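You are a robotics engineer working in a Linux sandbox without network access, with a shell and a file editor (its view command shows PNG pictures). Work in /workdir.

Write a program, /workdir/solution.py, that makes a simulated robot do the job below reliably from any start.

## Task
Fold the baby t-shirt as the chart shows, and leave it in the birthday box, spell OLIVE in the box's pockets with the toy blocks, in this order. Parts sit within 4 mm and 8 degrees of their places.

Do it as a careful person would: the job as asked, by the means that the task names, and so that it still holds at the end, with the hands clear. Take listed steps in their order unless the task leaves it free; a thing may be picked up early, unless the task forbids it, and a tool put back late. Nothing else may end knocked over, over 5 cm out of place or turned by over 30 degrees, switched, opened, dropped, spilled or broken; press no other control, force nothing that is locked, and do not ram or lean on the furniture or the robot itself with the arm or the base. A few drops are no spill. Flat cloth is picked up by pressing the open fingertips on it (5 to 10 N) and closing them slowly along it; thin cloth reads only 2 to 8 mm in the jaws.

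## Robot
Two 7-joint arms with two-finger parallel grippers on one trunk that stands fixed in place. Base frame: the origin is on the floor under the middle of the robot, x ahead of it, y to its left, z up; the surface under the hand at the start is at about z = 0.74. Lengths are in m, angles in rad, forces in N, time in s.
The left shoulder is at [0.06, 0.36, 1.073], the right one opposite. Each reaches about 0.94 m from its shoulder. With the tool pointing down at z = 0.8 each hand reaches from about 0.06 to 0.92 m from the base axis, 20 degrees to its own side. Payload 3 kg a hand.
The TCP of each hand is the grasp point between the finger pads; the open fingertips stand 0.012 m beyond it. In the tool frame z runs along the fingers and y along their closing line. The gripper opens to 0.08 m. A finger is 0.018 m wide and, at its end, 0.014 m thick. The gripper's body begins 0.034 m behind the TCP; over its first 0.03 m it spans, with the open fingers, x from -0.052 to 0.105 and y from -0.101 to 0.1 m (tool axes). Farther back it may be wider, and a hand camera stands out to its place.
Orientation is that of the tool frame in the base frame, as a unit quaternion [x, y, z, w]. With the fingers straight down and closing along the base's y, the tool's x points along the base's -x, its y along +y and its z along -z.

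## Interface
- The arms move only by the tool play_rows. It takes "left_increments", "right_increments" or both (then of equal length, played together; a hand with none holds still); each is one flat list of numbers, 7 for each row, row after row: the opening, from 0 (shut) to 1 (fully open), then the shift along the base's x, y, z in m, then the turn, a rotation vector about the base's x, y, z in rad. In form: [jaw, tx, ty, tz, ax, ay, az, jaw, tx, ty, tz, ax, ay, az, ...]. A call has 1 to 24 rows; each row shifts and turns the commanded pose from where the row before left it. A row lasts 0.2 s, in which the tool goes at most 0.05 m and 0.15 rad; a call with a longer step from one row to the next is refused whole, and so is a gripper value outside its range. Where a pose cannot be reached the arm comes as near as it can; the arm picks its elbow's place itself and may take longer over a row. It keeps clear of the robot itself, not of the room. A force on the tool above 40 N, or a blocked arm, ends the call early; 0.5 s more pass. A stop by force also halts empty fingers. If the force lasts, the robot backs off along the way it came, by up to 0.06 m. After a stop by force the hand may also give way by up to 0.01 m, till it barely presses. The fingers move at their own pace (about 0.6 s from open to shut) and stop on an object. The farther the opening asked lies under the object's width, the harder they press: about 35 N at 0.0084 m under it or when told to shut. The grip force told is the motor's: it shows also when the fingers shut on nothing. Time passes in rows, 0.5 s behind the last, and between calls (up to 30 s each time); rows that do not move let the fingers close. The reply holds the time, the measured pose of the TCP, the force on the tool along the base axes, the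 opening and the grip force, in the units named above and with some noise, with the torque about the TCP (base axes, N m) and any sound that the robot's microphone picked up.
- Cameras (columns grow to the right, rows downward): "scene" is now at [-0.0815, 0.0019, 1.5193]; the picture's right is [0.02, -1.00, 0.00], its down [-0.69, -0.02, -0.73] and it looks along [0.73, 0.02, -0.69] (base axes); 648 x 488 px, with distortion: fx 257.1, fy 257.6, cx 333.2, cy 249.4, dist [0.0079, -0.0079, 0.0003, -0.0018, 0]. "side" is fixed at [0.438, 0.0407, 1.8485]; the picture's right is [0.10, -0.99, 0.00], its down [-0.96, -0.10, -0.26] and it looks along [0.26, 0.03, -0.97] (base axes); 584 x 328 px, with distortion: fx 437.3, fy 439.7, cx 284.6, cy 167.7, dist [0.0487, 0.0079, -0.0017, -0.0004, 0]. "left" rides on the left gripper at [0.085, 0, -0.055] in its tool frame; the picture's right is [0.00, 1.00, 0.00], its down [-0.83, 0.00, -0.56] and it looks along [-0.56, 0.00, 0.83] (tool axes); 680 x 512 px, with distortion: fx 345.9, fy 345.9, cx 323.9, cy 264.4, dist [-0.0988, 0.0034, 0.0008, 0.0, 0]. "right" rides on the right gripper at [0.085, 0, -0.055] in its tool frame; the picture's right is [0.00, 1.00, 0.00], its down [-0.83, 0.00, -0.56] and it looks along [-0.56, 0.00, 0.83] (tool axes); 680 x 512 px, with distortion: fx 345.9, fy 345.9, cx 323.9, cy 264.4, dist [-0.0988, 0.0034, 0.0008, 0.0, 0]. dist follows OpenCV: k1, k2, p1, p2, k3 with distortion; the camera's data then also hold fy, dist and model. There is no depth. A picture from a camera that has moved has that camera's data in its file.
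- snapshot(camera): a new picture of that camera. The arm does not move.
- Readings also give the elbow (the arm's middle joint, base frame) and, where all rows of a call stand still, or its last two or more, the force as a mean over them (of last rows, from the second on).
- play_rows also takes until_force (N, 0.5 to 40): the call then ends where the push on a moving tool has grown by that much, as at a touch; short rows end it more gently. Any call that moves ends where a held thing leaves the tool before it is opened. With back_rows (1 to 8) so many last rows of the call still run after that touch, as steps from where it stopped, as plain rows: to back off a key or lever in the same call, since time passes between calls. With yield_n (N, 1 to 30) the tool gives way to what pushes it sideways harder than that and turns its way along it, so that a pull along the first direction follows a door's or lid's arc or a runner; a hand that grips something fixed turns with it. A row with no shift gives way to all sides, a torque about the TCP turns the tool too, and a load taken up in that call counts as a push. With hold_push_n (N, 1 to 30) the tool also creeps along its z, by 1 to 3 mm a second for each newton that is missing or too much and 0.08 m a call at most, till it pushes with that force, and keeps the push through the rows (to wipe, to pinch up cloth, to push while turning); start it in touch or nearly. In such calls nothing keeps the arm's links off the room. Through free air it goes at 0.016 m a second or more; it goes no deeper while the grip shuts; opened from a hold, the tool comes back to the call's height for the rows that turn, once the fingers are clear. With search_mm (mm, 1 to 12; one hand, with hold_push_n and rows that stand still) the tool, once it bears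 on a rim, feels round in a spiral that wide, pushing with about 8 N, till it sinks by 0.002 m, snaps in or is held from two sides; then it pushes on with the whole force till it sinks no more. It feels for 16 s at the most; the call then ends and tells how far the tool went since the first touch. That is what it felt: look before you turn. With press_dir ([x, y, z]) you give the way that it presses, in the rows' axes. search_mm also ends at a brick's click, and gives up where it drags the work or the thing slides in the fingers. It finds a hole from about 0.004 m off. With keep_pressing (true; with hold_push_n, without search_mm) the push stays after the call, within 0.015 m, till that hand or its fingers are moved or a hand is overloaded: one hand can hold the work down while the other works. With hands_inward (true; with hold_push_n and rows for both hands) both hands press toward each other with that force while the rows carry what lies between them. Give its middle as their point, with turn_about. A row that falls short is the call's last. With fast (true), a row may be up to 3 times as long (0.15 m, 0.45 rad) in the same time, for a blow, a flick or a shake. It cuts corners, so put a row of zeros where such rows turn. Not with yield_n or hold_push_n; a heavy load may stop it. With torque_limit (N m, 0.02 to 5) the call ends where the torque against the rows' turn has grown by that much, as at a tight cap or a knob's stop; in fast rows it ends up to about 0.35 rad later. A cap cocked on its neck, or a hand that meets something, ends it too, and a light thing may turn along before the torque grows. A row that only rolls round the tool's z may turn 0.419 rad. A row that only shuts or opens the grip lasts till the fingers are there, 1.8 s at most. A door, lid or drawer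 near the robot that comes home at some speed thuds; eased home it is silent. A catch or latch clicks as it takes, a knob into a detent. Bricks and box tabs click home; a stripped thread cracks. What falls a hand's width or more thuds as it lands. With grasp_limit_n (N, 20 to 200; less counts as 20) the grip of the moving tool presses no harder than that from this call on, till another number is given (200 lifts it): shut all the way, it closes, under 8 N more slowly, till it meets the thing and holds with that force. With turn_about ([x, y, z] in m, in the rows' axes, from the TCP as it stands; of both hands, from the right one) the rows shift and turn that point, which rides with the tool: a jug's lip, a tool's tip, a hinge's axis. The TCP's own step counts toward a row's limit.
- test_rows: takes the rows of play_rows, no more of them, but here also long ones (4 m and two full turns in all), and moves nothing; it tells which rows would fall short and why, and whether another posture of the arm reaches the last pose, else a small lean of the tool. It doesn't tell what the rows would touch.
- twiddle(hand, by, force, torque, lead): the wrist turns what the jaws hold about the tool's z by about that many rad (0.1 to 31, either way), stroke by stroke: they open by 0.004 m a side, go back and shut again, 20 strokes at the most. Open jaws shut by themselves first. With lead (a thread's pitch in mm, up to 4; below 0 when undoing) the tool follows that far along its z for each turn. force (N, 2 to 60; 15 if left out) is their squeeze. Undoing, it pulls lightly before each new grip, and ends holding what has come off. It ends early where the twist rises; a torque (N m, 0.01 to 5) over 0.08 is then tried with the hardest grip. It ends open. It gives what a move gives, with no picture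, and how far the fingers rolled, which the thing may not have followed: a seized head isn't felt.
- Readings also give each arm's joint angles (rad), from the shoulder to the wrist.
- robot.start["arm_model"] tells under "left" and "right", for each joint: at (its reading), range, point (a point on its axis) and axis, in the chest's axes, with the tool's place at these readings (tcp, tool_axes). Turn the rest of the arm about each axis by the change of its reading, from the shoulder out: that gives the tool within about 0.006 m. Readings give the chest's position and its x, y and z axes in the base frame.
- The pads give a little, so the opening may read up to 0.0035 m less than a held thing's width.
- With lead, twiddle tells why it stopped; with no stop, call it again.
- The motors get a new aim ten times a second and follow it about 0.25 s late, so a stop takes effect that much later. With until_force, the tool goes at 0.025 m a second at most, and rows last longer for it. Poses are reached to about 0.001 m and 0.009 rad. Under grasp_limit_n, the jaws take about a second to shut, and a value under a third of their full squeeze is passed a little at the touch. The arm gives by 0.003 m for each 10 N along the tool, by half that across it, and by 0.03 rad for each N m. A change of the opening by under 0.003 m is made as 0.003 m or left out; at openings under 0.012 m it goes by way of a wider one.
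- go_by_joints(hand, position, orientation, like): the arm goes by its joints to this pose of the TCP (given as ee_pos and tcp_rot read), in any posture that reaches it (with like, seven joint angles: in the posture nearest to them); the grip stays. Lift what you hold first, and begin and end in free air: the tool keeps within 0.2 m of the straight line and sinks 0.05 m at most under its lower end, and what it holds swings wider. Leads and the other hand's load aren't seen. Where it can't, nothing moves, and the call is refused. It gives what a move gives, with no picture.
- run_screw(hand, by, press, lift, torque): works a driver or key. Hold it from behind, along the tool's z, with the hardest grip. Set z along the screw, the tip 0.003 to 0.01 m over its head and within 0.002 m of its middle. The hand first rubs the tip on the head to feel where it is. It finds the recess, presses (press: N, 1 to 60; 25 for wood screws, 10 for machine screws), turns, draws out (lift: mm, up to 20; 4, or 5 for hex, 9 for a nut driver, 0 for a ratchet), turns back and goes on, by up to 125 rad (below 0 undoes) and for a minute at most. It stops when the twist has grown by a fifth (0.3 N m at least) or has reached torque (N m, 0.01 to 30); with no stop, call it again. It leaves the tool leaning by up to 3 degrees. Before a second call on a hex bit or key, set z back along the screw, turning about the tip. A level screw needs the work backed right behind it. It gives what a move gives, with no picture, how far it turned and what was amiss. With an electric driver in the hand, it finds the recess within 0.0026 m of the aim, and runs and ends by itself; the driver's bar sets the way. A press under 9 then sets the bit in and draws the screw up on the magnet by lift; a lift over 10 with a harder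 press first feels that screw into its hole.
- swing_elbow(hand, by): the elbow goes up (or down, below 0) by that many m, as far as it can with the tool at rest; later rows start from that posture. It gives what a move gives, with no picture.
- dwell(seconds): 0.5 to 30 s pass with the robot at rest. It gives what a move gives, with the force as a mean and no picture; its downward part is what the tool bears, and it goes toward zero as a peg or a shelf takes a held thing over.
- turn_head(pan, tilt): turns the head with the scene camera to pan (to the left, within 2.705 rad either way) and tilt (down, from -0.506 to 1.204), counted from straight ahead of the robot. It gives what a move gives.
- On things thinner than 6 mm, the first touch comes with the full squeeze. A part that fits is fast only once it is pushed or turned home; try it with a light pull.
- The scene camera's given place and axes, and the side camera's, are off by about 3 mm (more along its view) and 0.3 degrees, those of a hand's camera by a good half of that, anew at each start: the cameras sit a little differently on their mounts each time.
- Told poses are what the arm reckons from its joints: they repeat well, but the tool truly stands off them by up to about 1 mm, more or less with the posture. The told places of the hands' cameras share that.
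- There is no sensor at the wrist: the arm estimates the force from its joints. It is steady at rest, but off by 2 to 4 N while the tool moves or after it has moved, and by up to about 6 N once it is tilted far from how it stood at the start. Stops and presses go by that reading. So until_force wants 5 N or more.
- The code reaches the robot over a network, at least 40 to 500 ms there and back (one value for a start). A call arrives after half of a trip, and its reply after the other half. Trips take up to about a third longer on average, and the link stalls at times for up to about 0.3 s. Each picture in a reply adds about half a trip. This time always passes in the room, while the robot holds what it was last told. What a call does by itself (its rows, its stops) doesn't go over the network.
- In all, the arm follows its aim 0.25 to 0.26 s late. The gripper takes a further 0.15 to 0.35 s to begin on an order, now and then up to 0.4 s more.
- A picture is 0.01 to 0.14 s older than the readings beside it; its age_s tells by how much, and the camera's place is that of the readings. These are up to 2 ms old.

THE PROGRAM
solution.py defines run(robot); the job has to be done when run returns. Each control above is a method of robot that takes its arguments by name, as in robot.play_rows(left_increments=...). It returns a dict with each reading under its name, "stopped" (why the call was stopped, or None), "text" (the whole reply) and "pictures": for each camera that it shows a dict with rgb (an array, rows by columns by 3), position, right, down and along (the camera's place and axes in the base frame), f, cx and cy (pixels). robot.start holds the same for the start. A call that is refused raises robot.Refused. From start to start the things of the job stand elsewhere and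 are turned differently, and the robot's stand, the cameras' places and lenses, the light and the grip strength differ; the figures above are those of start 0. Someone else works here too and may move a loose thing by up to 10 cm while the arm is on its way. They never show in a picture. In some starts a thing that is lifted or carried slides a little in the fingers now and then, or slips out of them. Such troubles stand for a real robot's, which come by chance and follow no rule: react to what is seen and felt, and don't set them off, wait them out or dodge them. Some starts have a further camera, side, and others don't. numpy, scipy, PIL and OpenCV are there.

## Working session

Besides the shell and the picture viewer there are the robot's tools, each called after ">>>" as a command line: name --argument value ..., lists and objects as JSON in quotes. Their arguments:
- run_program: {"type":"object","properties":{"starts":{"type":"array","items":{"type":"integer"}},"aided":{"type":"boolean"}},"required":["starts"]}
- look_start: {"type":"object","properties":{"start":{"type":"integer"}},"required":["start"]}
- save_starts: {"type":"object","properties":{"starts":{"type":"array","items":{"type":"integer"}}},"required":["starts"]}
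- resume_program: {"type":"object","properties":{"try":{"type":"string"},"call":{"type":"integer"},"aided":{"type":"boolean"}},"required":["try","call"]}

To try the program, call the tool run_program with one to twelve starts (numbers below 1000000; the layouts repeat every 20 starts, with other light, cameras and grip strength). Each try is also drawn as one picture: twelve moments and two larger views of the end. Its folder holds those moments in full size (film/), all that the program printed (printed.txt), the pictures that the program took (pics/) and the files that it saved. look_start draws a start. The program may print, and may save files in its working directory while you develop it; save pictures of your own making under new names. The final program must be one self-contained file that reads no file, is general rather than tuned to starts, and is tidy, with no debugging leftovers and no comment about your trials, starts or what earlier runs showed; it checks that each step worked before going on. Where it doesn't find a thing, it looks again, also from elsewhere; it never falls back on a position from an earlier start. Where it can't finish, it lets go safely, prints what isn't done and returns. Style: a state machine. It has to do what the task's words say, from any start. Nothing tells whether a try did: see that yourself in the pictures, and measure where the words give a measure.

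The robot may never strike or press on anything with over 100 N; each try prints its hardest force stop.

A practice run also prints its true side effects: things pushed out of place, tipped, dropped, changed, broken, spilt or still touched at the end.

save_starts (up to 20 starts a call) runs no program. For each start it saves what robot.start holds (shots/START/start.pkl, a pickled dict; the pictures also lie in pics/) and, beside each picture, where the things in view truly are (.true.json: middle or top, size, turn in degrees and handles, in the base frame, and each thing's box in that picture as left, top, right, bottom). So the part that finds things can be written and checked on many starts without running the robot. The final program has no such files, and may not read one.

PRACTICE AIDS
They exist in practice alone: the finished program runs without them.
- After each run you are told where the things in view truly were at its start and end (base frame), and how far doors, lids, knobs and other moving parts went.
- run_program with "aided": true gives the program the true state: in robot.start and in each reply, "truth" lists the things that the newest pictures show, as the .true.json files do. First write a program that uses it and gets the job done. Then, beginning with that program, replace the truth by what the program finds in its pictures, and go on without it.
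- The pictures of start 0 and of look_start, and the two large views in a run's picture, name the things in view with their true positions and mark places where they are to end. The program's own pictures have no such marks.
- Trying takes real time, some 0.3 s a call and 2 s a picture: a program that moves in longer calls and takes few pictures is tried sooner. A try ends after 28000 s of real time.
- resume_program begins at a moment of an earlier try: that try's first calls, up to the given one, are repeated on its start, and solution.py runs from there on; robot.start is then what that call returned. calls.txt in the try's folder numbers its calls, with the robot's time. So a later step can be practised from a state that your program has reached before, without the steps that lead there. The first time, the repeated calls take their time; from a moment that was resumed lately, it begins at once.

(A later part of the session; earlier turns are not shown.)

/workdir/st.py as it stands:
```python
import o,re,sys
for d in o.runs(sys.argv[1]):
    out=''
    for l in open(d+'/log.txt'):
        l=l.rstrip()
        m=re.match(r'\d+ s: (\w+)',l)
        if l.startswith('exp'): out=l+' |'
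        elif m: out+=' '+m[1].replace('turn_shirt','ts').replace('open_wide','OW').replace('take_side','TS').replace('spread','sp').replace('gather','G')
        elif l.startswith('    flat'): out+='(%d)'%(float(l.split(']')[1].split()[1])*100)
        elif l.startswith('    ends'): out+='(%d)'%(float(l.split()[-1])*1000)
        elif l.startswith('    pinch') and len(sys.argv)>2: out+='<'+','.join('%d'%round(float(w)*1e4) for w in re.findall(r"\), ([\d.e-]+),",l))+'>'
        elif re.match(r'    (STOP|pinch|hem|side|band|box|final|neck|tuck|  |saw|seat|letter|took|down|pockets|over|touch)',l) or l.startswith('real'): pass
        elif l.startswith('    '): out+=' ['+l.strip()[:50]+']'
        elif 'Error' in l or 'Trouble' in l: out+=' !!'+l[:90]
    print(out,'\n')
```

>>> run_program --starts '[20,21,22,23,24,25,26,27,28,69,30,31]'

```text
start 20: the program ran to its end; ended at 459 s after 271 calls; force stops 0; side effects: none; picture: runs/036_start20/film.png
truly, at the start (base frame, m): birthday box top [0.69, -0.3, 0.744], turned -90.0 degrees; baby t-shirt middle [0.769, 0.098, 0.761], its own corners (two of the hem, then the upper outer ends) [[0.739, 0.003, 0.742], [0.78, 0.033, 0.762], [0.884, 0.055, 0.743], [0.702, 0.172, 0.741]], the middle of its top edge [0.86, 0.1, 0.748], 27% lying open; red toy block middle [0.803, 0.412, 0.756], turned -82.0 degrees; orange toy block middle [0.664, 0.36, 0.756], turned -122.0 degrees; green toy block middle [0.767, 0.355, 0.756], turned -94.0 degrees; blue toy block middle [0.732, 0.478, 0.756], turned -71.0 degrees; purple toy block middle [0.638, 0.447, 0.756], turned -115.0 degrees; birthday box middle [0.725, -0.3, 0.757], turned -90.0 degrees
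truly, at the end (base frame, m): birthday box top [0.69, -0.3, 0.744], turned -90.0 degrees; baby t-shirt middle [0.693, -0.32, 0.756], its own corners (two of the hem, then the upper outer ends) [[0.677, -0.236, 0.751], [0.724, -0.235, 0.754], [0.65, -0.32, 0.752], [0.733, -0.316, 0.758]], the middle of its top edge [0.71, -0.227, 0.753], 27% lying open; red toy block middle [0.841, -0.203, 0.779], turned -91.0 degrees; orange toy block middle [0.842, -0.251, 0.779], turned -90.0 degrees; green toy block middle [0.841, -0.301, 0.779], turned -90.0 degrees; blue toy block middle [0.841, -0.349, 0.779], turned -91.0 degrees; purple toy block middle [0.841, -0.398, 0.779], turned -91.0 degrees; birthday box middle [0.725, -0.3, 0.757], turned -90.0 degrees

start 21: the program ran to its end; ended at 527 s after 291 calls; force stops 0; side effects: none; picture: runs/036_start21/film.png
truly, at the start (base frame, m): birthday box top [0.69, -0.3, 0.744], turned -90.0 degrees; baby t-shirt middle [0.769, 0.097, 0.761], its own corners (two of the hem, then the upper outer ends) [[0.739, 0.002, 0.742], [0.781, 0.033, 0.762], [0.884, 0.055, 0.743], [0.702, 0.171, 0.741]], the middle of its top edge [0.86, 0.099, 0.748], 27% lying open; red toy block middle [0.809, 0.44, 0.756], turned -116.0 degrees; orange toy block middle [0.739, 0.314, 0.756], turned -159.0 degrees; green toy block middle [0.874, 0.474, 0.756], turned -92.0 degrees; blue toy block middle [0.812, 0.368, 0.756], turned -36.0 degrees; purple toy block middle [0.615, 0.444, 0.756], turned -104.0 degrees; birthday box middle [0.725, -0.3, 0.757], turned -90.0 degrees
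truly, at the end (base frame, m): birthday box top [0.687, -0.294, 0.744], turned -90.0 degrees; baby t-shirt middle [0.687, -0.301, 0.757], its own corners (two of the hem, then the upper outer ends) [[0.662, -0.221, 0.749], [0.717, -0.221, 0.754], [0.645, -0.303, 0.758], [0.687, -0.305, 0.754]], the middle of its top edge [0.696, -0.208, 0.746], 28% lying open; red toy block middle [0.839, -0.195, 0.779], turned -90.0 degrees; orange toy block middle [0.838, -0.243, 0.779], turned -90.0 degrees; green toy block middle [0.839, -0.293, 0.779], turned -90.0 degrees; blue toy block middle [0.839, -0.342, 0.779], turned -90.0 degrees; purple toy block middle [0.84, -0.391, 0.779], turned -90.0 degrees; birthday box middle [0.722, -0.293, 0.757], turned -90.0 degrees

start 22: the program ran to its end; ended at 482 s after 246 calls; force stops 0; side effects: none; picture: runs/036_start22/film.png
truly, at the start (base frame, m): birthday box top [0.69, -0.3, 0.744], turned -90.0 degrees; baby t-shirt middle [0.769, 0.098, 0.761], its own corners (two of the hem, then the upper outer ends) [[0.739, 0.003, 0.742], [0.78, 0.033, 0.762], [0.884, 0.055, 0.743], [0.702, 0.172, 0.741]], the middle of its top edge [0.86, 0.1, 0.748], 27% lying open; red toy block middle [0.852, 0.311, 0.756], turned -55.0 degrees; orange toy block middle [0.735, 0.345, 0.756], turned -96.0 degrees; green toy block middle [0.903, 0.422, 0.756], turned -66.0 degrees; blue toy block middle [0.822, 0.408, 0.756], turned -44.0 degrees; purple toy block middle [0.628, 0.422, 0.756], turned -77.0 degrees; birthday box middle [0.725, -0.3, 0.757], turned -90.0 degrees
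truly, at the end (base frame, m): birthday box top [0.69, -0.3, 0.744], turned -90.0 degrees; baby t-shirt middle [0.694, -0.308, 0.756], its own corners (two of the hem, then the upper outer ends) [[0.678, -0.23, 0.754], [0.718, -0.232, 0.754], [0.679, -0.306, 0.752], [0.708, -0.308, 0.757]], the middle of its top edge [0.69, -0.217, 0.746], 28% lying open; red toy block middle [0.841, -0.203, 0.779], turned -91.0 degrees; orange toy block middle [0.841, -0.25, 0.779], turned -90.0 degrees; green toy block middle [0.842, -0.3, 0.779], turned -90.0 degrees; blue toy block middle [0.841, -0.349, 0.779], turned -90.0 degrees; purple toy block middle [0.841, -0.397, 0.779], turned -90.0 degrees; birthday box middle [0.725, -0.3, 0.757], turned -90.0 degrees

start 23: the program ran to its end; ended at 474 s after 256 calls; force stops 0; side effects: none; picture: runs/036_start23/film.png
truly, at the start (base frame, m): birthday box top [0.69, -0.3, 0.744], turned -90.0 degrees; baby t-shirt middle [0.769, 0.097, 0.761], its own corners (two of the hem, then the upper outer ends) [[0.739, 0.002, 0.742], [0.781, 0.033, 0.762], [0.884, 0.055, 0.743], [0.702, 0.171, 0.741]], the middle of its top edge [0.86, 0.099, 0.748], 27% lying open; red toy block middle [0.702, 0.294, 0.756], turned -90.0 degrees; orange toy block middle [0.568, 0.457, 0.756], turned -143.0 degrees; green toy block middle [0.865, 0.318, 0.756], turned -85.0 degrees; blue toy block middle [0.753, 0.294, 0.756], turned -72.0 degrees; purple toy block middle [0.754, 0.365, 0.756], turned -99.0 degrees
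truly, at the end (base frame, m): birthday box top [0.69, -0.3, 0.744], turned -90.0 degrees; baby t-shirt middle [0.696, -0.316, 0.756], its own corners (two of the hem, then the upper outer ends) [[0.689, -0.231, 0.756], [0.734, -0.231, 0.76], [0.669, -0.311, 0.754], [0.725, -0.316, 0.755]], the middle of its top edge [0.696, -0.225, 0.756], 28% lying open; red toy block middle [0.84, -0.202, 0.779], turned -90.0 degrees; orange toy block middle [0.841, -0.252, 0.779], turned -90.0 degrees; green toy block middle [0.841, -0.3, 0.779], turned -90.0 degrees; blue toy block middle [0.84, -0.35, 0.779], turned -90.0 degrees; purple toy block middle [0.841, -0.398, 0.779], turned -90.0 degrees; birthday box middle [0.725, -0.3, 0.757], turned -90.0 degrees

start 24: the program ran to its end; ended at 532 s after 253 calls; force stops 0; side effects: none; picture: runs/036_start24/film.png
truly, at the start (base frame, m): birthday box top [0.69, -0.3, 0.744], turned -90.0 degrees; baby t-shirt middle [0.769, 0.097, 0.761], its own corners (two of the hem, then the upper outer ends) [[0.739, 0.002, 0.742], [0.781, 0.033, 0.762], [0.884, 0.055, 0.743], [0.702, 0.171, 0.741]], the middle of its top edge [0.86, 0.099, 0.748], 27% lying open; red toy block middle [0.719, 0.331, 0.756], turned -79.0 degrees; orange toy block middle [0.581, 0.294, 0.756], turned -93.0 degrees; green toy block middle [0.908, 0.329, 0.756], turned -85.0 degrees; blue toy block middle [0.604, 0.453, 0.756], turned -32.0 degrees; purple toy block middle [0.747, 0.459, 0.756], turned -68.0 degrees
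truly, at the end (base frame, m): birthday box top [0.69, -0.3, 0.744], turned -90.0 degrees; baby t-shirt middle [0.69, -0.317, 0.757], its own corners (two of the hem, then the upper outer ends) [[0.671, -0.234, 0.756], [0.718, -0.237, 0.755], [0.649, -0.322, 0.753], [0.714, -0.305, 0.757]], the middle of its top edge [0.699, -0.223, 0.753], 27% lying open; red toy block middle [0.841, -0.202, 0.779], turned -90.0 degrees; orange toy block middle [0.84, -0.251, 0.779], turned -90.0 degrees; green toy block middle [0.841, -0.3, 0.779], turned -90.0 degrees; blue toy block middle [0.841, -0.349, 0.779], turned -90.0 degrees; purple toy block middle [0.841, -0.398, 0.779], turned -90.0 degrees; birthday box middle [0.725, -0.3, 0.757], turned -90.0 degrees

start 25: the program ran to its end; ended at 499 s after 297 calls; force stops 0; side effects: none; picture: runs/036_start25/film.png
truly, at the start (base frame, m): birthday box top [0.69, -0.3, 0.744], turned -90.0 degrees; baby t-shirt middle [0.769, 0.097, 0.761], its own corners (two of the hem, then the upper outer ends) [[0.739, 0.002, 0.742], [0.781, 0.033, 0.762], [0.884, 0.055, 0.743], [0.702, 0.171, 0.741]], the middle of its top edge [0.86, 0.099, 0.748], 27% lying open; red toy block middle [0.927, 0.3, 0.756], turned -120.0 degrees; orange toy block middle [0.6, 0.441, 0.756], turned -102.0 degrees; green toy block middle [0.824, 0.295, 0.756], turned -95.0 degrees; blue toy block middle [0.643, 0.323, 0.756], turned -51.0 degrees; purple toy block middle [0.757, 0.379, 0.756], turned -141.0 degrees
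truly, at the end (base frame, m): birthday box top [0.691, -0.3, 0.744], turned -90.0 degrees; baby t-shirt middle [0.693, -0.31, 0.755], its own corners (two of the hem, then the upper outer ends) [[0.662, -0.23, 0.75], [0.728, -0.224, 0.754], [0.661, -0.305, 0.753], [0.738, -0.305, 0.758]], the middle of its top edge [0.696, -0.217, 0.747], 29% lying open; red toy block middle [0.841, -0.202, 0.779], turned -90.0 degrees; orange toy block middle [0.842, -0.25, 0.779], turned -90.0 degrees; green toy block middle [0.843, -0.299, 0.779], turned -90.0 degrees; blue toy block middle [0.843, -0.348, 0.779], turned -90.0 degrees; purple toy block middle [0.842, -0.398, 0.779], turned -90.0 degrees; birthday box middle [0.726, -0.299, 0.757], turned -90.0 degrees

start 26: the program ran to its end; ended at 510 s after 258 calls; force stops 0; side effects: none; picture: runs/036_start26/film.png
truly, at the start (base frame, m): birthday box top [0.69, -0.3, 0.744], turned -90.0 degrees; baby t-shirt middle [0.769, 0.097, 0.761], its own corners (two of the hem, then the upper outer ends) [[0.739, 0.002, 0.742], [0.781, 0.033, 0.762], [0.884, 0.055, 0.743], [0.702, 0.171, 0.741]], the middle of its top edge [0.86, 0.099, 0.748], 27% lying open; red toy block middle [0.762, 0.28, 0.756], turned -82.0 degrees; orange toy block middle [0.587, 0.352, 0.756], turned -96.0 degrees; green toy block middle [0.851, 0.3, 0.756], turned -49.0 degrees; blue toy block middle [0.7, 0.328, 0.756], turned -46.0 degrees; purple toy block middle [0.751, 0.391, 0.756], turned -112.0 degrees; birthday box middle [0.725, -0.3, 0.757], turned -90.0 degrees
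truly, at the end (base frame, m): birthday box top [0.69, -0.3, 0.744], turned -90.0 degrees; baby t-shirt middle [0.688, -0.316, 0.755], its own corners (two of the hem, then the upper outer ends) [[0.646, -0.228, 0.757], [0.703, -0.222, 0.751], [0.639, -0.321, 0.753], [0.735, -0.302, 0.759]], the middle of its top edge [0.698, -0.225, 0.754], 27% lying open; red toy block middle [0.84, -0.202, 0.779], turned -90.0 degrees; orange toy block middle [0.841, -0.251, 0.779], turned -90.0 degrees; green toy block middle [0.841, -0.3, 0.779], turned -90.0 degrees; blue toy block middle [0.84, -0.349, 0.779], turned -90.0 degrees; purple toy block middle [0.841, -0.398, 0.779], turned -90.0 degrees; birthday box middle [0.725, -0.3, 0.757], turned -90.0 degrees

start 27: the program ran to its end; ended at 440 s after 240 calls; force stops 0; side effects: none; picture: runs/036_start27/film.png
truly, at the start (base frame, m): birthday box top [0.69, -0.3, 0.744], turned -90.0 degrees; baby t-shirt middle [0.769, 0.097, 0.761], its own corners (two of the hem, then the upper outer ends) [[0.739, 0.002, 0.742], [0.781, 0.033, 0.762], [0.884, 0.055, 0.743], [0.702, 0.171, 0.741]], the middle of its top edge [0.86, 0.099, 0.748], 27% lying open; red toy block middle [0.783, 0.332, 0.756], turned -98.0 degrees; orange toy block middle [0.676, 0.31, 0.756], turned -118.0 degrees; green toy block middle [0.886, 0.319, 0.756], turned -59.0 degrees; blue toy block middle [0.848, 0.444, 0.756], turned -60.0 degrees; purple toy block middle [0.59, 0.318, 0.756], turned -73.0 degrees; birthday box middle [0.725, -0.3, 0.757], turned -90.0 degrees
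truly, at the end (base frame, m): birthday box top [0.69, -0.301, 0.744], turned -90.0 degrees; baby t-shirt middle [0.694, -0.319, 0.756], its own corners (two of the hem, then the upper outer ends) [[0.692, -0.235, 0.755], [0.734, -0.243, 0.754], [0.655, -0.32, 0.754], [0.725, -0.32, 0.757]], the middle of its top edge [0.693, -0.226, 0.753], 27% lying open; red toy block middle [0.84, -0.204, 0.779], turned -90.0 degrees; orange toy block middle [0.841, -0.253, 0.779], turned -90.0 degrees; green toy block middle [0.841, -0.302, 0.779], turned -91.0 degrees; blue toy block middle [0.84, -0.35, 0.779], turned -91.0 degrees; purple toy block middle [0.84, -0.399, 0.779], turned -91.0 degrees; birthday box middle [0.725, -0.301, 0.757], turned -90.0 degrees

start 28: the program ran to its end; ended at 569 s after 280 calls; force stops 0; side effects: none; picture: runs/036_start28/film.png
truly, at the start (base frame, m): birthday box top [0.69, -0.3, 0.744], turned -90.0 degrees; baby t-shirt middle [0.769, 0.097, 0.761], its own corners (two of the hem, then the upper outer ends) [[0.739, 0.002, 0.742], [0.781, 0.033, 0.762], [0.884, 0.055, 0.743], [0.702, 0.171, 0.741]], the middle of its top edge [0.86, 0.099, 0.748], 27% lying open; red toy block middle [0.715, 0.296, 0.756], turned -51.0 degrees; orange toy block middle [0.708, 0.357, 0.756], turned -93.0 degrees; green toy block middle [0.867, 0.342, 0.756], turned -102.0 degrees; blue toy block middle [0.857, 0.442, 0.756], turned -43.0 degrees; purple toy block middle [0.79, 0.461, 0.756], turned -96.0 degrees; birthday box middle [0.725, -0.3, 0.757], turned -90.0 degrees
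truly, at the end (base frame, m): birthday box top [0.69, -0.299, 0.744], turned -90.0 degrees; baby t-shirt middle [0.688, -0.311, 0.756], its own corners (two of the hem, then the upper outer ends) [[0.67, -0.236, 0.751], [0.724, -0.228, 0.756], [0.644, -0.311, 0.756], [0.719, -0.303, 0.758]], the middle of its top edge [0.693, -0.217, 0.747], 28% lying open; red toy block middle [0.841, -0.2, 0.779], turned -90.0 degrees; orange toy block middle [0.841, -0.248, 0.779], turned -90.0 degrees; green toy block middle [0.842, -0.297, 0.779], turned -90.0 degrees; blue toy block middle [0.842, -0.346, 0.779], turned -90.0 degrees; purple toy block middle [0.842, -0.395, 0.779], turned -89.0 degrees; birthday box middle [0.725, -0.298, 0.757], turned -90.0 degrees

start 69: the program ran to its end; ended at 415 s after 230 calls; force stops 0; side effects: none; picture: runs/036_start69/film.png
truly, at the start (base frame, m): birthday box top [0.69, -0.5, 0.744], turned -90.0 degrees; baby t-shirt middle [0.769, -0.102, 0.761], its own corners (two of the hem, then the upper outer ends) [[0.739, -0.197, 0.742], [0.78, -0.167, 0.762], [0.884, -0.145, 0.743], [0.702, -0.028, 0.741]], the middle of its top edge [0.86, -0.1, 0.748], 27% lying open; red toy block middle [0.75, 0.15, 0.756], turned -89.0 degrees; orange toy block middle [0.593, 0.129, 0.756], turned -155.0 degrees; green toy block middle [0.826, 0.268, 0.756], turned -83.0 degrees; blue toy block middle [0.693, 0.092, 0.756], turned -37.0 degrees; purple toy block middle [0.675, 0.244, 0.756], turned -118.0 degrees
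truly, at the end (base frame, m): birthday box top [0.69, -0.5, 0.744], turned -90.0 degrees; baby t-shirt middle [0.691, -0.518, 0.757], its own corners (two of the hem, then the upper outer ends) [[0.689, -0.447, 0.752], [0.72, -0.434, 0.751], [0.661, -0.527, 0.754], [0.707, -0.517, 0.754]], the middle of its top edge [0.691, -0.43, 0.746], 27% lying open; red toy block middle [0.841, -0.401, 0.779], turned -90.0 degrees; orange toy block middle [0.841, -0.45, 0.779], turned -90.0 degrees; green toy block middle [0.841, -0.5, 0.779], turned -90.0 degrees; blue toy block middle [0.84, -0.549, 0.779], turned -90.0 degrees; purple toy block middle [0.841, -0.597, 0.779], turned -90.0 degrees; birthday box middle [0.725, -0.5, 0.757], turned -90.0 degrees

start 30: the program ran to its end; ended at 2605 s after 1038 calls; force stops 0; side effects: none; picture: runs/036_start30/film.png
truly, at the start (base frame, m): birthday box top [0.69, -0.3, 0.744], turned -90.0 degrees; baby t-shirt middle [0.769, 0.098, 0.761], its own corners (two of the hem, then the upper outer ends) [[0.739, 0.003, 0.742], [0.78, 0.033, 0.762], [0.884, 0.055, 0.743], [0.702, 0.172, 0.741]], the middle of its top edge [0.86, 0.1, 0.748], 27% lying open; red toy block middle [0.785, 0.329, 0.756], turned -59.0 degrees; orange toy block middle [0.661, 0.353, 0.756], turned -101.0 degrees; green toy block middle [0.944, 0.369, 0.756], turned -50.0 degrees; blue toy block middle [0.599, 0.433, 0.756], turned -4.0 degrees; purple toy block middle [0.725, 0.413, 0.756], turned -114.0 degrees; birthday box middle [0.725, -0.3, 0.757], turned -90.0 degrees
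truly, at the end (base frame, m): birthday box top [0.69, -0.299, 0.744], turned -91.0 degrees; baby t-shirt middle [0.692, -0.313, 0.756], its own corners (two of the hem, then the upper outer ends) [[0.664, -0.232, 0.755], [0.704, -0.232, 0.757], [0.661, -0.319, 0.753], [0.744, -0.301, 0.76]], the middle of its top edge [0.701, -0.218, 0.751], 29% lying open; red toy block middle [0.842, -0.203, 0.779], turned -91.0 degrees; orange toy block middle [0.843, -0.252, 0.779], turned -91.0 degrees; green toy block middle [0.841, -0.3, 0.779], turned -91.0 degrees; blue toy block middle [0.841, -0.349, 0.779], turned -91.0 degrees; purple toy block middle [0.84, -0.398, 0.779], turned -90.0 degrees; birthday box middle [0.725, -0.299, 0.757], turned -91.0 degrees

start 31: the program ran to its end; ended at 459 s after 255 calls; force stops 0; side effects: none; picture: runs/036_start31/film.png
truly, at the start (base frame, m): birthday box top [0.69, -0.3, 0.744], turned -90.0 degrees; baby t-shirt middle [0.769, 0.097, 0.761], its own corners (two of the hem, then the upper outer ends) [[0.739, 0.002, 0.742], [0.781, 0.033, 0.762], [0.884, 0.055, 0.743], [0.702, 0.171, 0.741]], the middle of its top edge [0.86, 0.099, 0.748], 27% lying open; red toy block middle [0.737, 0.351, 0.756], turned -97.0 degrees; orange toy block middle [0.587, 0.418, 0.756], turned -150.0 degrees; green toy block middle [0.819, 0.34, 0.756], turned -93.0 degrees; blue toy block middle [0.851, 0.45, 0.756], turned -69.0 degrees; purple toy block middle [0.686, 0.291, 0.756], turned -140.0 degrees; birthday box middle [0.725, -0.3, 0.757], turned -90.0 degrees
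truly, at the end (base frame, m): birthday box top [0.69, -0.3, 0.744], turned -90.0 degrees; baby t-shirt middle [0.69, -0.31, 0.756], its own corners (two of the hem, then the upper outer ends) [[0.675, -0.238, 0.753], [0.724, -0.22, 0.751], [0.642, -0.307, 0.756], [0.71, -0.291, 0.757]], the middle of its top edge [0.689, -0.22, 0.747], 27% lying open; red toy block middle [0.841, -0.203, 0.779], turned -90.0 degrees; orange toy block middle [0.841, -0.251, 0.779], turned -90.0 degrees; green toy block middle [0.841, -0.301, 0.779], turned -90.0 degrees; blue toy block middle [0.841, -0.35, 0.779], turned -90.0 degrees; purple toy block middle [0.842, -0.398, 0.779], turned -90.0 degrees; birthday box middle [0.725, -0.3, 0.757], turned -90.0 degrees
```

```bash
cd /workdir && python3 st.py 036 | sed 's/ choose//g' | cut -c1-3500; python3 pl.py 036 | grep -v "^all" | cut -c1-900
```

```text
exp all | open_heap sp(68) ts(68) sp(100) ts(97) sp(98) draw_in(98) draw_in(95) check_strip turn_strip turn_strip turn_packet turn_packet smooth check check check [The packet is 14.6 cm wide and 18.4 cm long.] survey fetch [the jaws did not shut on a block] survey fetch insert insert fetch insert fetch insert insert insert insert fetch insert fetch insert survey 

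exp all | open_heap sp(94) ts(93) [a pinch missed the cloth] ts(90) ts(99) sp(99) ts(97) sp(100) draw_in(100) draw_in(95) check_strip turn_strip turn_strip turn_packet turn_packet smooth check check [The packet is 14.7 cm wide and 18.3 cm long.] survey fetch fetch insert insert fetch insert [felt [-3.1192  8.0165 -9.3     0.1435  0.4049  0.0] [the block does not sit in its pocket] survey fetch [stopped in row 2 (left hand): the held thing left ] survey fetch insert fetch insert fetch insert survey 

exp all | open_heap sp(78) ts(82) sp(100) ts(97) sp(100) draw_in(97) draw_in(98) check_strip turn_strip turn_strip turn_packet turn_packet smooth check [The packet is 15.3 cm wide and 18.1 cm long.] survey fetch [the jaws did not shut on a block] survey fetch insert insert fetch insert fetch fetch insert insert fetch insert survey 

exp all | open_heap sp(77) ts(81) sp(99) ts(96) sp(100) draw_in(97) draw_in(93) check_strip turn_strip turn_strip turn_packet turn_packet smooth check check check [The packet is 15.1 cm wide and 18.5 cm long.] survey fetch insert insert insert fetch insert fetch insert fetch insert fetch insert survey 

exp all | open_heap sp(67) ts(67) sp(100) ts(98) sp(100) draw_in(98) draw_in(94) check_strip turn_strip turn_strip turn_packet turn_packet smooth check [The packet is 14.6 cm wide and 18.2 cm long.] survey fetch insert insert insert fetch insert fetch fetch fetch fetch fetch fetch fetch fetch insert insert fetch insert fetch insert survey 

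exp all | open_heap sp(55) ts(57) sp(98) ts(96) sp(100) draw_in(100) draw_in(98) check_strip turn_strip turn_strip turn_packet turn_packet smooth check check check [The packet is 15.4 cm wide and 18.2 cm long.] survey fetch fetch fetch fetch fetch fetch insert insert insert insert insert insert insert insert insert insert insert insert insert fetch insert insert insert insert fetch insert fetch insert [felt [ 0.4324 -0.0228 -9.3    -0.7108 -0.2436 -0.0] survey 

exp all | open_heap sp(74) ts(77) sp(100) ts(96) sp(99) draw_in(93) draw_in(97) check_strip turn_strip turn_strip turn_packet turn_packet smooth check check check [The packet is 14.6 cm wide and 17.8 cm long.] survey fetch insert insert fetch insert fetch insert insert insert fetch insert fetch insert survey 

exp all | open_heap sp(91) ts(93) sp(100) ts(98) sp(100) draw_in(94) draw_in(92) check_strip turn_strip turn_strip turn_packet turn_packet smooth check [The packet is 15.0 cm wide and 17.9 cm long.] survey fetch fetch insert fetch insert fetch fetch insert insert fetch insert fetch insert survey 

exp all | open_heap sp(91) ts(89) sp(100) ts(97) sp(88) ts(90) sp(100) ts(97) sp(100) draw_in(98) draw_in(97) check_strip turn_strip turn_strip turn_packet turn_packet smooth check [The packet is 14.7 cm wide and 18.4 cm long.] survey fetch insert [felt [ 0.292   0.4558 -8.8    -0.1367  0.6652  0.5] fetch insert [felt [-1.1169  2.9106 -9.4    -0.7479 -0.2425  0.0] [the block does not sit in its pocket] survey fetch insert insert fetch insert insert fetch insert survey 

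exp all | open_heap sp(88) ts(91) sp(99) ts(94) sp(100) draw_in(100) draw_in(96) check_strip turn_strip turn_strip turn_packet turn_packet smooth check check check [The packet is 15.6 cm wide and 17.8 cm long.] [Starting over: it is too wide.] untangle OW(293) untangle OW(216) untangle OW(259) untangle OW(298) untangle OW(255) untangle OW(354) untangle sp(60) ts(70) sp(70) ts(74) sp(89) ts(97) sp(100) draw_in(100) draw_in(97) check_strip turn_strip turn_strip turn_packet turn_packet smooth check check check [The packet is 15.7 cm wide and 18.7 cm long.] [Starting over: it is too wide.] untangle OW(293) untangle OW(332) untangle OW(309) untangle sp(29) ts(35) untangle OW(299) untangle OW(288) untangle OW(292) untangle OW(307) untangle OW(273) untangle OW(277) untangle [a pinch missed the cloth] untangle OW(314) untangle OW(316) untangle OW(346) untangle OW(353) untangle OW(362) untangle sp(65) ts(68) sp(99) draw_in(96) draw_in(90) check_strip [Folding anew: the collar is not in the middle.] ts(34) ts(32) sp(56) ts(56) sp(96) draw_in(94) draw_in(89) check_strip [Folding anew: the strip is not as wide as it shoul] ts(30) sp(42) ts(48) sp(80) ts(90) sp(100) ts(96) sp(100) draw_in(100) draw_in(98) check_strip turn_strip turn_strip turn_packet turn_packet smooth check check check [The packet is 15.1 cm wide and 18.2 cm long.] survey fetch [the jaws did not shut on a block] survey fetch insert fetch insert [felt [-0.9014 -0.5607 -9.3     1.1345  0.1621  0.0] fetch [stopped in row 12 (left hand): the held thing left] survey roll survey insert insert insert insert insert insert insert insert insert insert insert insert insert insert insert insert insert insert insert [stopped in row 2 (right hand): the held thing left] survey insert insert insert insert [felt [-0.8345  0.4155 -4.1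    -1.2282 -0.0801  0.0] fetch insert fetch insert [felt [-0.7723 -0.7977 -9.2     0.843   0.3238 -0.1] survey 

exp all | open_heap sp(69) ts(82) sp(100) ts(97) sp(100) draw_in(95) draw_in(97) check_strip turn_strip turn_strip turn_packet turn_packet smooth check [The packet is 15.0 cm wide and 18.4 cm long.] survey fetch fetch insert insert fetch [stopped in row 3 (left hand): the held thing left ] survey fetch insert fetch insert insert fetch insert fetch insert survey 

exp all | open_heap sp(69) ts(83) sp(94) ts(95) sp(97) draw_in(72) draw_in(98) check_strip turn_strip turn_strip turn_packet turn_packet smooth check [The packet is 14.6 cm wide and 17.9 cm long.] survey fetch insert insert [the jaws did not shut on a block] survey insert fetch insert insert insert insert insert fetch insert survey 

   | L343 W148/146/134 | L344 W147/145/134 | L342 W147/146/137 | L164 W144/146/149 | L167 W146/148/150 b44 | L180 W153/146/143 B154 | L184 W153/146/143 B153 | L184 W152/146/144 B152 | L184 W152/147/143 B152
   | L344 W151/148/135 | L344 W151/148/134 | L342 W151/148/136 | L164 W147/149/147 | L166 W147/148/151 b32 | L182 W155/147/145 B156 | L184 W156/147/146 B156 | L182 W148/148/146 B150
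   | L349 W153/150/134 | L349 W153/150/133 | L343 W152/150/136 | L171 W147/152/153 | L172 W148/152/151 b38 | L178 W154/156/147 B156 | L180 W153/156/147 B156
   | L346 W155/154/140 | L346 W156/154/139 | L343 W155/153/140 | L174 W150/154/158 | L175 W151/159/159 b34 | L182 W152/157/155 B158 | L185 W153/157/151 B157 | L186 W151/157/151 B157 | L185 W150/157/151 B157
   | L347 W154/153/137 | L348 W154/153/137 | L340 W154/151/142 | L163 W148/152/149 | L162 W148/153/151 b77 | L179 W146/151/146 B152 | L181 W146/147/136 B148
   | L349 W155/155/143 | L349 W155/156/145 | L344 W153/154/148 | L164 W150/157/161 | L163 W148/153/161 b34 | L181 W162/156/154 B163 | L181 W163/156/152 B164 | L182 W157/156/152 B159 | L182 W156/155/153 B157
   | L349 W150/150/142 | L348 W150/149/142 | L346 W150/150/142 | L171 W145/150/155 | L173 W144/149/155 b36 | L176 W155/149/146 B157 | L178 W155/150/147 B157 | L177 W145/147/147 B148 | L177 W148/147/147 B148
   | L346 W152/150/139 | L346 W152/150/139 | L343 W153/150/141 | L169 W149/152/151 | L167 W154/156/151 b44 | L176 W149/150/145 B153 | L179 W150/151/143 B152
   | L351 W150/148/139 | L350 W149/149/139 | L345 W150/149/141 | L170 W148/149/154 | L166 W148/152/155 b35 | L181 W146/149/145 B149 | L184 W147/149/145 B149
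   | L346 W155/151/136 | L347 W154/152/135 | L344 W154/151/139 | L176 W153/153/155 | L178 W154/160/159 b36 | L176 W161/164/145 B164 | L178 W162/164/148 B165 | L178 W161/161/147 B163 | L177 W161/161/148 B162 | L347 W156/156/142 | L347 W157/155/142 | L344 W157/154/143 | L163 W157/157/157 | L165 W158/158/161 b34 | L183 W163/161/154 B165 | L186 W164/162/153 B166 | L186 W161/161/153 B165 | L186 W161/161/153 B165 | L345 W155/153/128 | L344 W163/161/138 | L349 W151/152/138 | L349 W150/152/139 | L345 W152/153/141 | L166 W153/157/158 | L164 W154/154/158 b35 | L182 W163/156/151 B163 | L185 W162/154/149 B163 | L182 W151/153/149 B154 | L182 W153/151/149 B155
   | L350 W158/153/137 | L350 W157/153/137 | L346 W157/153/138 | L172 W150/155/152 | L168 W151/156/153 b34 | L183 W153/155/148 B155 | L184 W153/154/143 B154
   | L341 W151/148/137 | L341 W151/148/138 | L343 W147/146/139 | L166 W145/146/153 | L168 W146/152/154 b40 | L175 W146/149/147 B149 | L179 W146/148/144 B148
```

View /workdir/v/a.png

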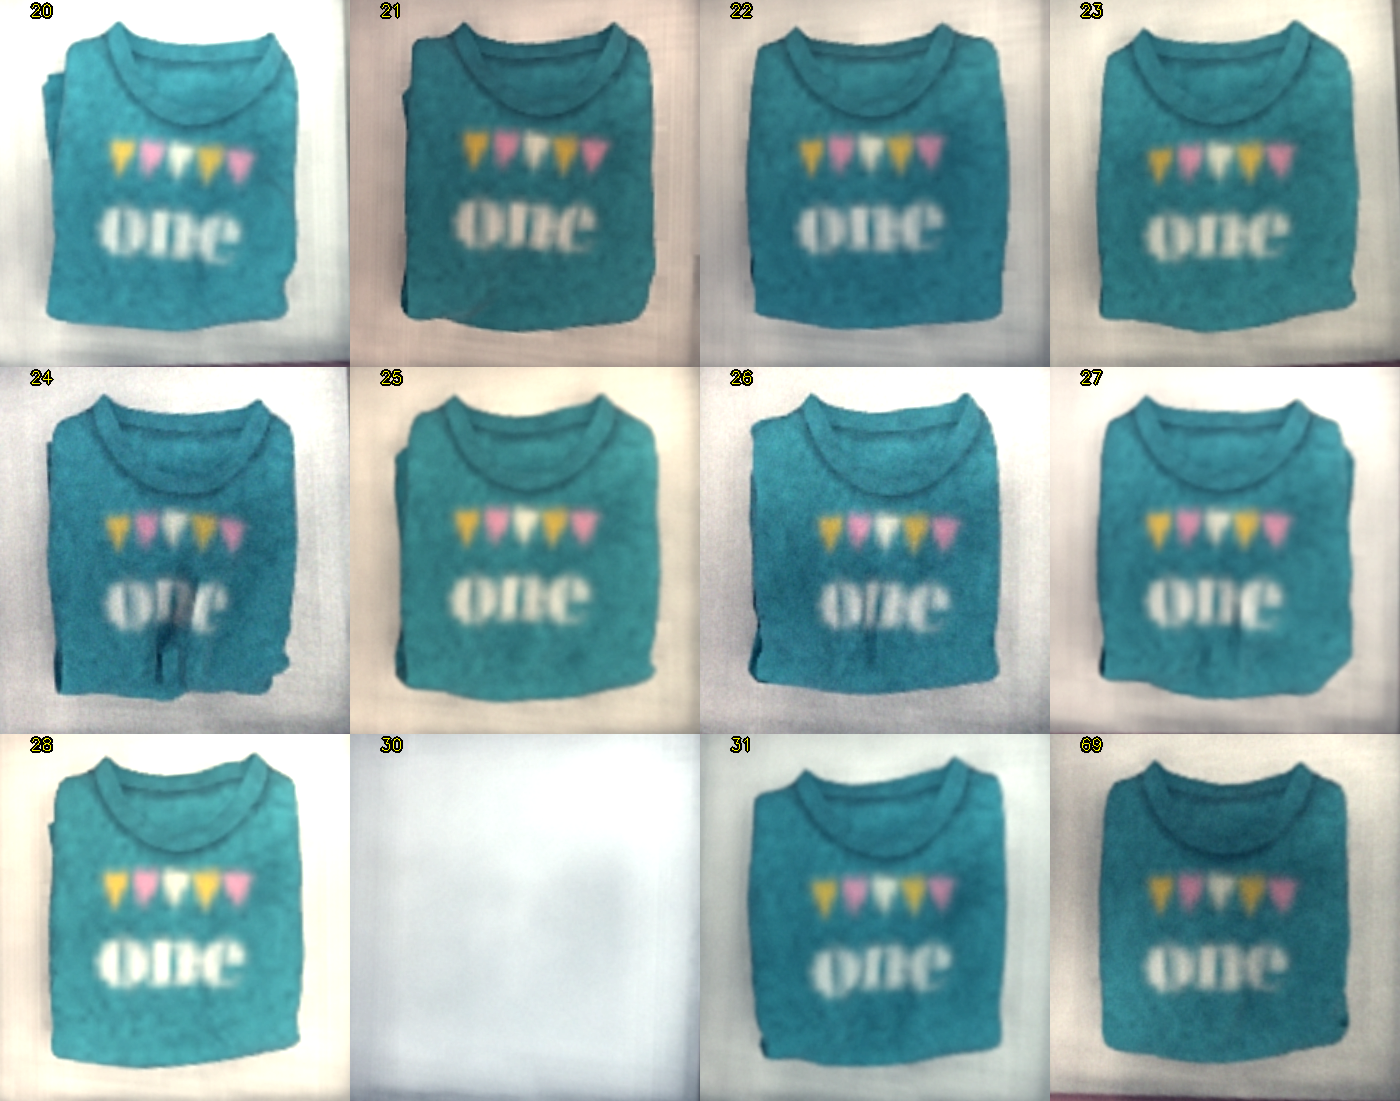

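```bash
cd /workdir && grep -H "^real" runs/036_*/log.txt | sed 's/.*start//' | tr '\n' ' '; echo; grep -A200 -m1 "survey" runs/036_start25/log.txt | grep -E "saw|s: (fetch|insert|survey)" | cut -c1-110 | head -70
```

```text
20/log.txt:real 2034.5548 21/log.txt:real 2244.9517 22/log.txt:real 1945.4572 23/log.txt:real 2040.7174 24/log.txt:real 2241.3371 25/log.txt:real 2092.0529 26/log.txt:real 2219.5859 27/log.txt:real 1941.0100 28/log.txt:real 2520.9918 30/log.txt:real 11579.2254 31/log.txt:real 2056.2600 69/log.txt:real 1775.0267 
245 s: survey
    saw L [0.5981 0.4386] -12.4058 (0.772, True, 0.9761769771575928)
    saw O [0.9242 0.2984] -30.2755 (0.772, True, 0.9473731517791748)
    saw V [0.6414 0.3208] 39.5895 (0.772, True, 0.9420222043991089)
    saw I [0.8221 0.2932] -4.5598 (0.772, True, 0.9413837194442749)
    saw E [0.7552 0.3772] -50.5488 (0.772, True, 0.9404122233390808)
254 s: fetch
    saw I [0.8237 0.2957] -4.4222 (0.772, True, 0.9259156584739685)
270 s: fetch
    saw O [0.9273 0.2996] -30.5404 (0.772, True, 0.8882859945297241)
273 s: fetch
    saw O [0.9275 0.2996] -30.4804 (0.772, True, 0.893499493598938)
274 s: fetch
    saw O [0.9275 0.2997] -30.5679 (0.772, True, 0.8887086510658264)
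276 s: fetch
    saw O [0.9274 0.2996] -30.3827 (0.772, True, 0.8943803906440735)
277 s: fetch
    saw O [0.9274 0.2995] -30.5242 (0.772, True, 0.8882120847702026)
290 s: insert
    saw O [0.6174 0.158 ] -27.3552 (0.772, True, 0.9298508167266846)
300 s: insert
    saw O [0.6167 0.1586] -27.0803 (0.772, True, 0.944400429725647)
303 s: insert
    saw O [0.6166 0.1582] -27.1689 (0.772, True, 0.939254879951477)
305 s: insert
    saw O [0.6168 0.1583] -27.5866 (0.772, True, 0.944171667098999)
307 s: insert
    saw O [0.6168 0.1582] -26.7411 (0.772, True, 0.9433475136756897)
309 s: insert
    saw O [0.6167 0.1583] -27.2879 (0.772, True, 0.9447155594825745)
311 s: insert
    saw O [0.6168 0.1585] -27.2069 (0.772, True, 0.9413108825683594)
313 s: insert
    saw O [0.6165 0.1583] -27.0411 (0.772, True, 0.9418920874595642)
315 s: insert
    saw O [0.6168 0.1585] -27.1675 (0.772, True, 0.9429394602775574)
317 s: insert
    saw O [0.6168 0.1584] -27.0649 (0.772, True, 0.9419318437576294)
319 s: insert
    saw O [0.6168 0.1584] -27.2997 (0.772, True, 0.9448989629745483)
321 s: insert
    saw O [0.6167 0.1585] -26.8450 (0.772, True, 0.9429601430892944)
323 s: insert
    saw O [0.6168 0.1586] -27.0278 (0.772, True, 0.9430810809135437)
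341 s: fetch
    saw L [0.5991 0.4408] -12.7115 (0.772, True, 0.8915713429450989)
358 s: insert
    saw L [0.659  0.0979] 0.7836 (0.772, True, 0.9392306804656982)
379 s: insert
    saw I [ 0.6592 -0.0026] 0.3950 (0.772, True, 0.9226508736610413)
382 s: insert
    saw I [ 0.659  -0.0024] 0.3590 (0.772, True, 0.9226598143577576)
383 s: insert
    saw I [ 0.6591 -0.0023] 0.1687 (0.772, True, 0.9263383746147156)
399 s: fetch
    saw V [0.6421 0.3225] 38.8527 (0.772, True, 0.8984159827232361)
415 s: insert
    saw V [ 0.6587 -0.0019] 0.3922 (0.772, True, 0.9198554754257202)
438 s: fetch
    saw E [0.7562 0.379 ] -50.5776 (0.772, True, 0.8772854208946228)
455 s: insert
    saw E [ 0.6592 -0.0016] 1.0916 (0.772, True, 0.9044637680053711)
494 s: survey
```

```bash
cd /workdir && for s in 21 28; do echo == $s; grep -B9 -A12 -m2 "felt" runs/036_start$s/log.txt | cut -c1-150 | head -48; done
```

```text
== 21
338 s: choose
    letter L
338 s: insert
    saw L [ 0.6664 -0.0002] -0.2818 (0.772, True, 0.9220255017280579)
    took [ 0.0606 -0.3916 -0.1     0.3628 -0.     -0.    ] [90.081 -0.    -0.   ] 0.0316 26.0000
    pockets [ 0.8421 -0.3001] -0.0625 0.3454
    over [-0.2192  0.0165  8.6    -0.2617 -0.0813 -0.0808] [0. 0.]
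    over [-0.1192 -0.3835  5.6     0.2246  0.4855  0.4869]
    touch [-0.7192  0.0165 -0.8     0.2246 -0.0809 -0.0812]
    felt [-3.1192  8.0165 -9.3     0.1435  0.4049  0.0813] time_s: 369.9
left_ee_pos: [0.5001, 0.42, 0.9813]
left_tcp_rot: [0.003, 1.0, 0.001, -0.003]
left_force: [-0.3, -0.8, 1.1]
left_mean force: [-0.47, -0.16, 0.12]
left_wrist_torque: [-0.06, 0.11, 0.04]
left_width: 0.0473
left_grip_force: 0.1
left_joint angles: [0.147, -0.182, -0.281, 2.52, -0.073, 0.80
    seat L [-3.2726  8.7587] 0.4380 (0.794, True, 0.9220885038375854)
    the block does not sit in its pocket
374 s: survey
    box (array([ 0.8391, -0.2937]), 0.06654399633407593)
== 28
    letter O
332 s: insert
    saw O [ 0.6608 -0.0016] -0.7018 (0.772, True, 0.9266524314880371)
    took [-0.4329 -0.1279 -0.4     0.0535 -0.     -0.    ] [89.3517 -0.     -0.    ] 0.0313 33.9000
    pockets [ 0.8416 -0.2998] -0.1875 0.3096
    over [ 0.592  -0.9442  8.9    -0.218  -0.3921 -0.1679] [-1.9613 -0.3914]
    over [-0.708   0.6558  5.1     0.3496  0.1795 -0.2594]
    touch [ 0.092  -0.7442 -0.4    -0.1367  0.2589  0.1531]
    STOP 162 stopped in row 2 (right hand): it sank and bears again, or is held from two sides; the commanded pose is now t
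    felt [ 0.292   0.4558 -8.8    -0.1367  0.6652  0.5571] time_s: 354.3
left_ee_pos: [0.5001, 0.4195, 0.9808]
left_tcp_rot: [0.003, 1.0, 0.0, -0.001]
left_force: [-1.1, -2.0, 1.8]
left_mean force: [-0.64, -0.17, 0.94]
left_wrist_torque: [0.3, -0.11, 0.0]
left_width: 0.0474
left_grip_force: 0.0
left_joint angles: [-0.187, -0.178, 0.052, 2.527, 0.014, 0.794,
    seat O [0.6072 1.1443] -0.2219 (0.794, True, 0.9476601481437683)
357 s: choose
    letter L
357 s: fetch
--
375 s: choose
    letter L
375 s: insert
    saw L [ 0.6606 -0.001 ] -0.1342 (0.772, True, 0.9302448630332947)
    took [ 0.2583  0.5294 -0.1     0.1342  0.1621 -0.    ] [90.      0.1621 -0.    ] 0.0315 33.6000
    pockets [ 0.8423 -0.3011] -0.0625 0.3176
    over [ 0.0831 -1.2894  9.2    -0.0996 -0.0002 -0.1621] [0. 0.]
    over [-0.1169  0.0106  4.9    -0.0996 -0.0002 -0.1621]
    touch [-0.1169 -0.2894 -0.3    -0.0996  0.0816  0.4051]
    felt [-1.1169  2.9106 -9.4    -0.7479 -0.2425  0.0828] time_s: 414.0
left_ee_pos: [0.5009, 0.4193, 0.9803]
left_tcp_rot: [-0.001, 1.0, 0.001, -0.002]
left_force: [0.7, -2.1, 1.1]
left_mean force: [-0.69, -1.14, 1.49]
left_wrist_torque: [0.32, 0.07, -0.14]
left_width: 0.0476
left_grip_force: 0.0
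left_joint angles: [-0.068, -0.175, -0.066, 2.525, -0.019, 
    seat L [-0.4009  3.7361] -0.1228 (0.794, True, 0.9307076334953308)
    the block does not sit in its pocket
419 s: survey
    box (array([ 0.841 , -0.3001]), 0.375)
```

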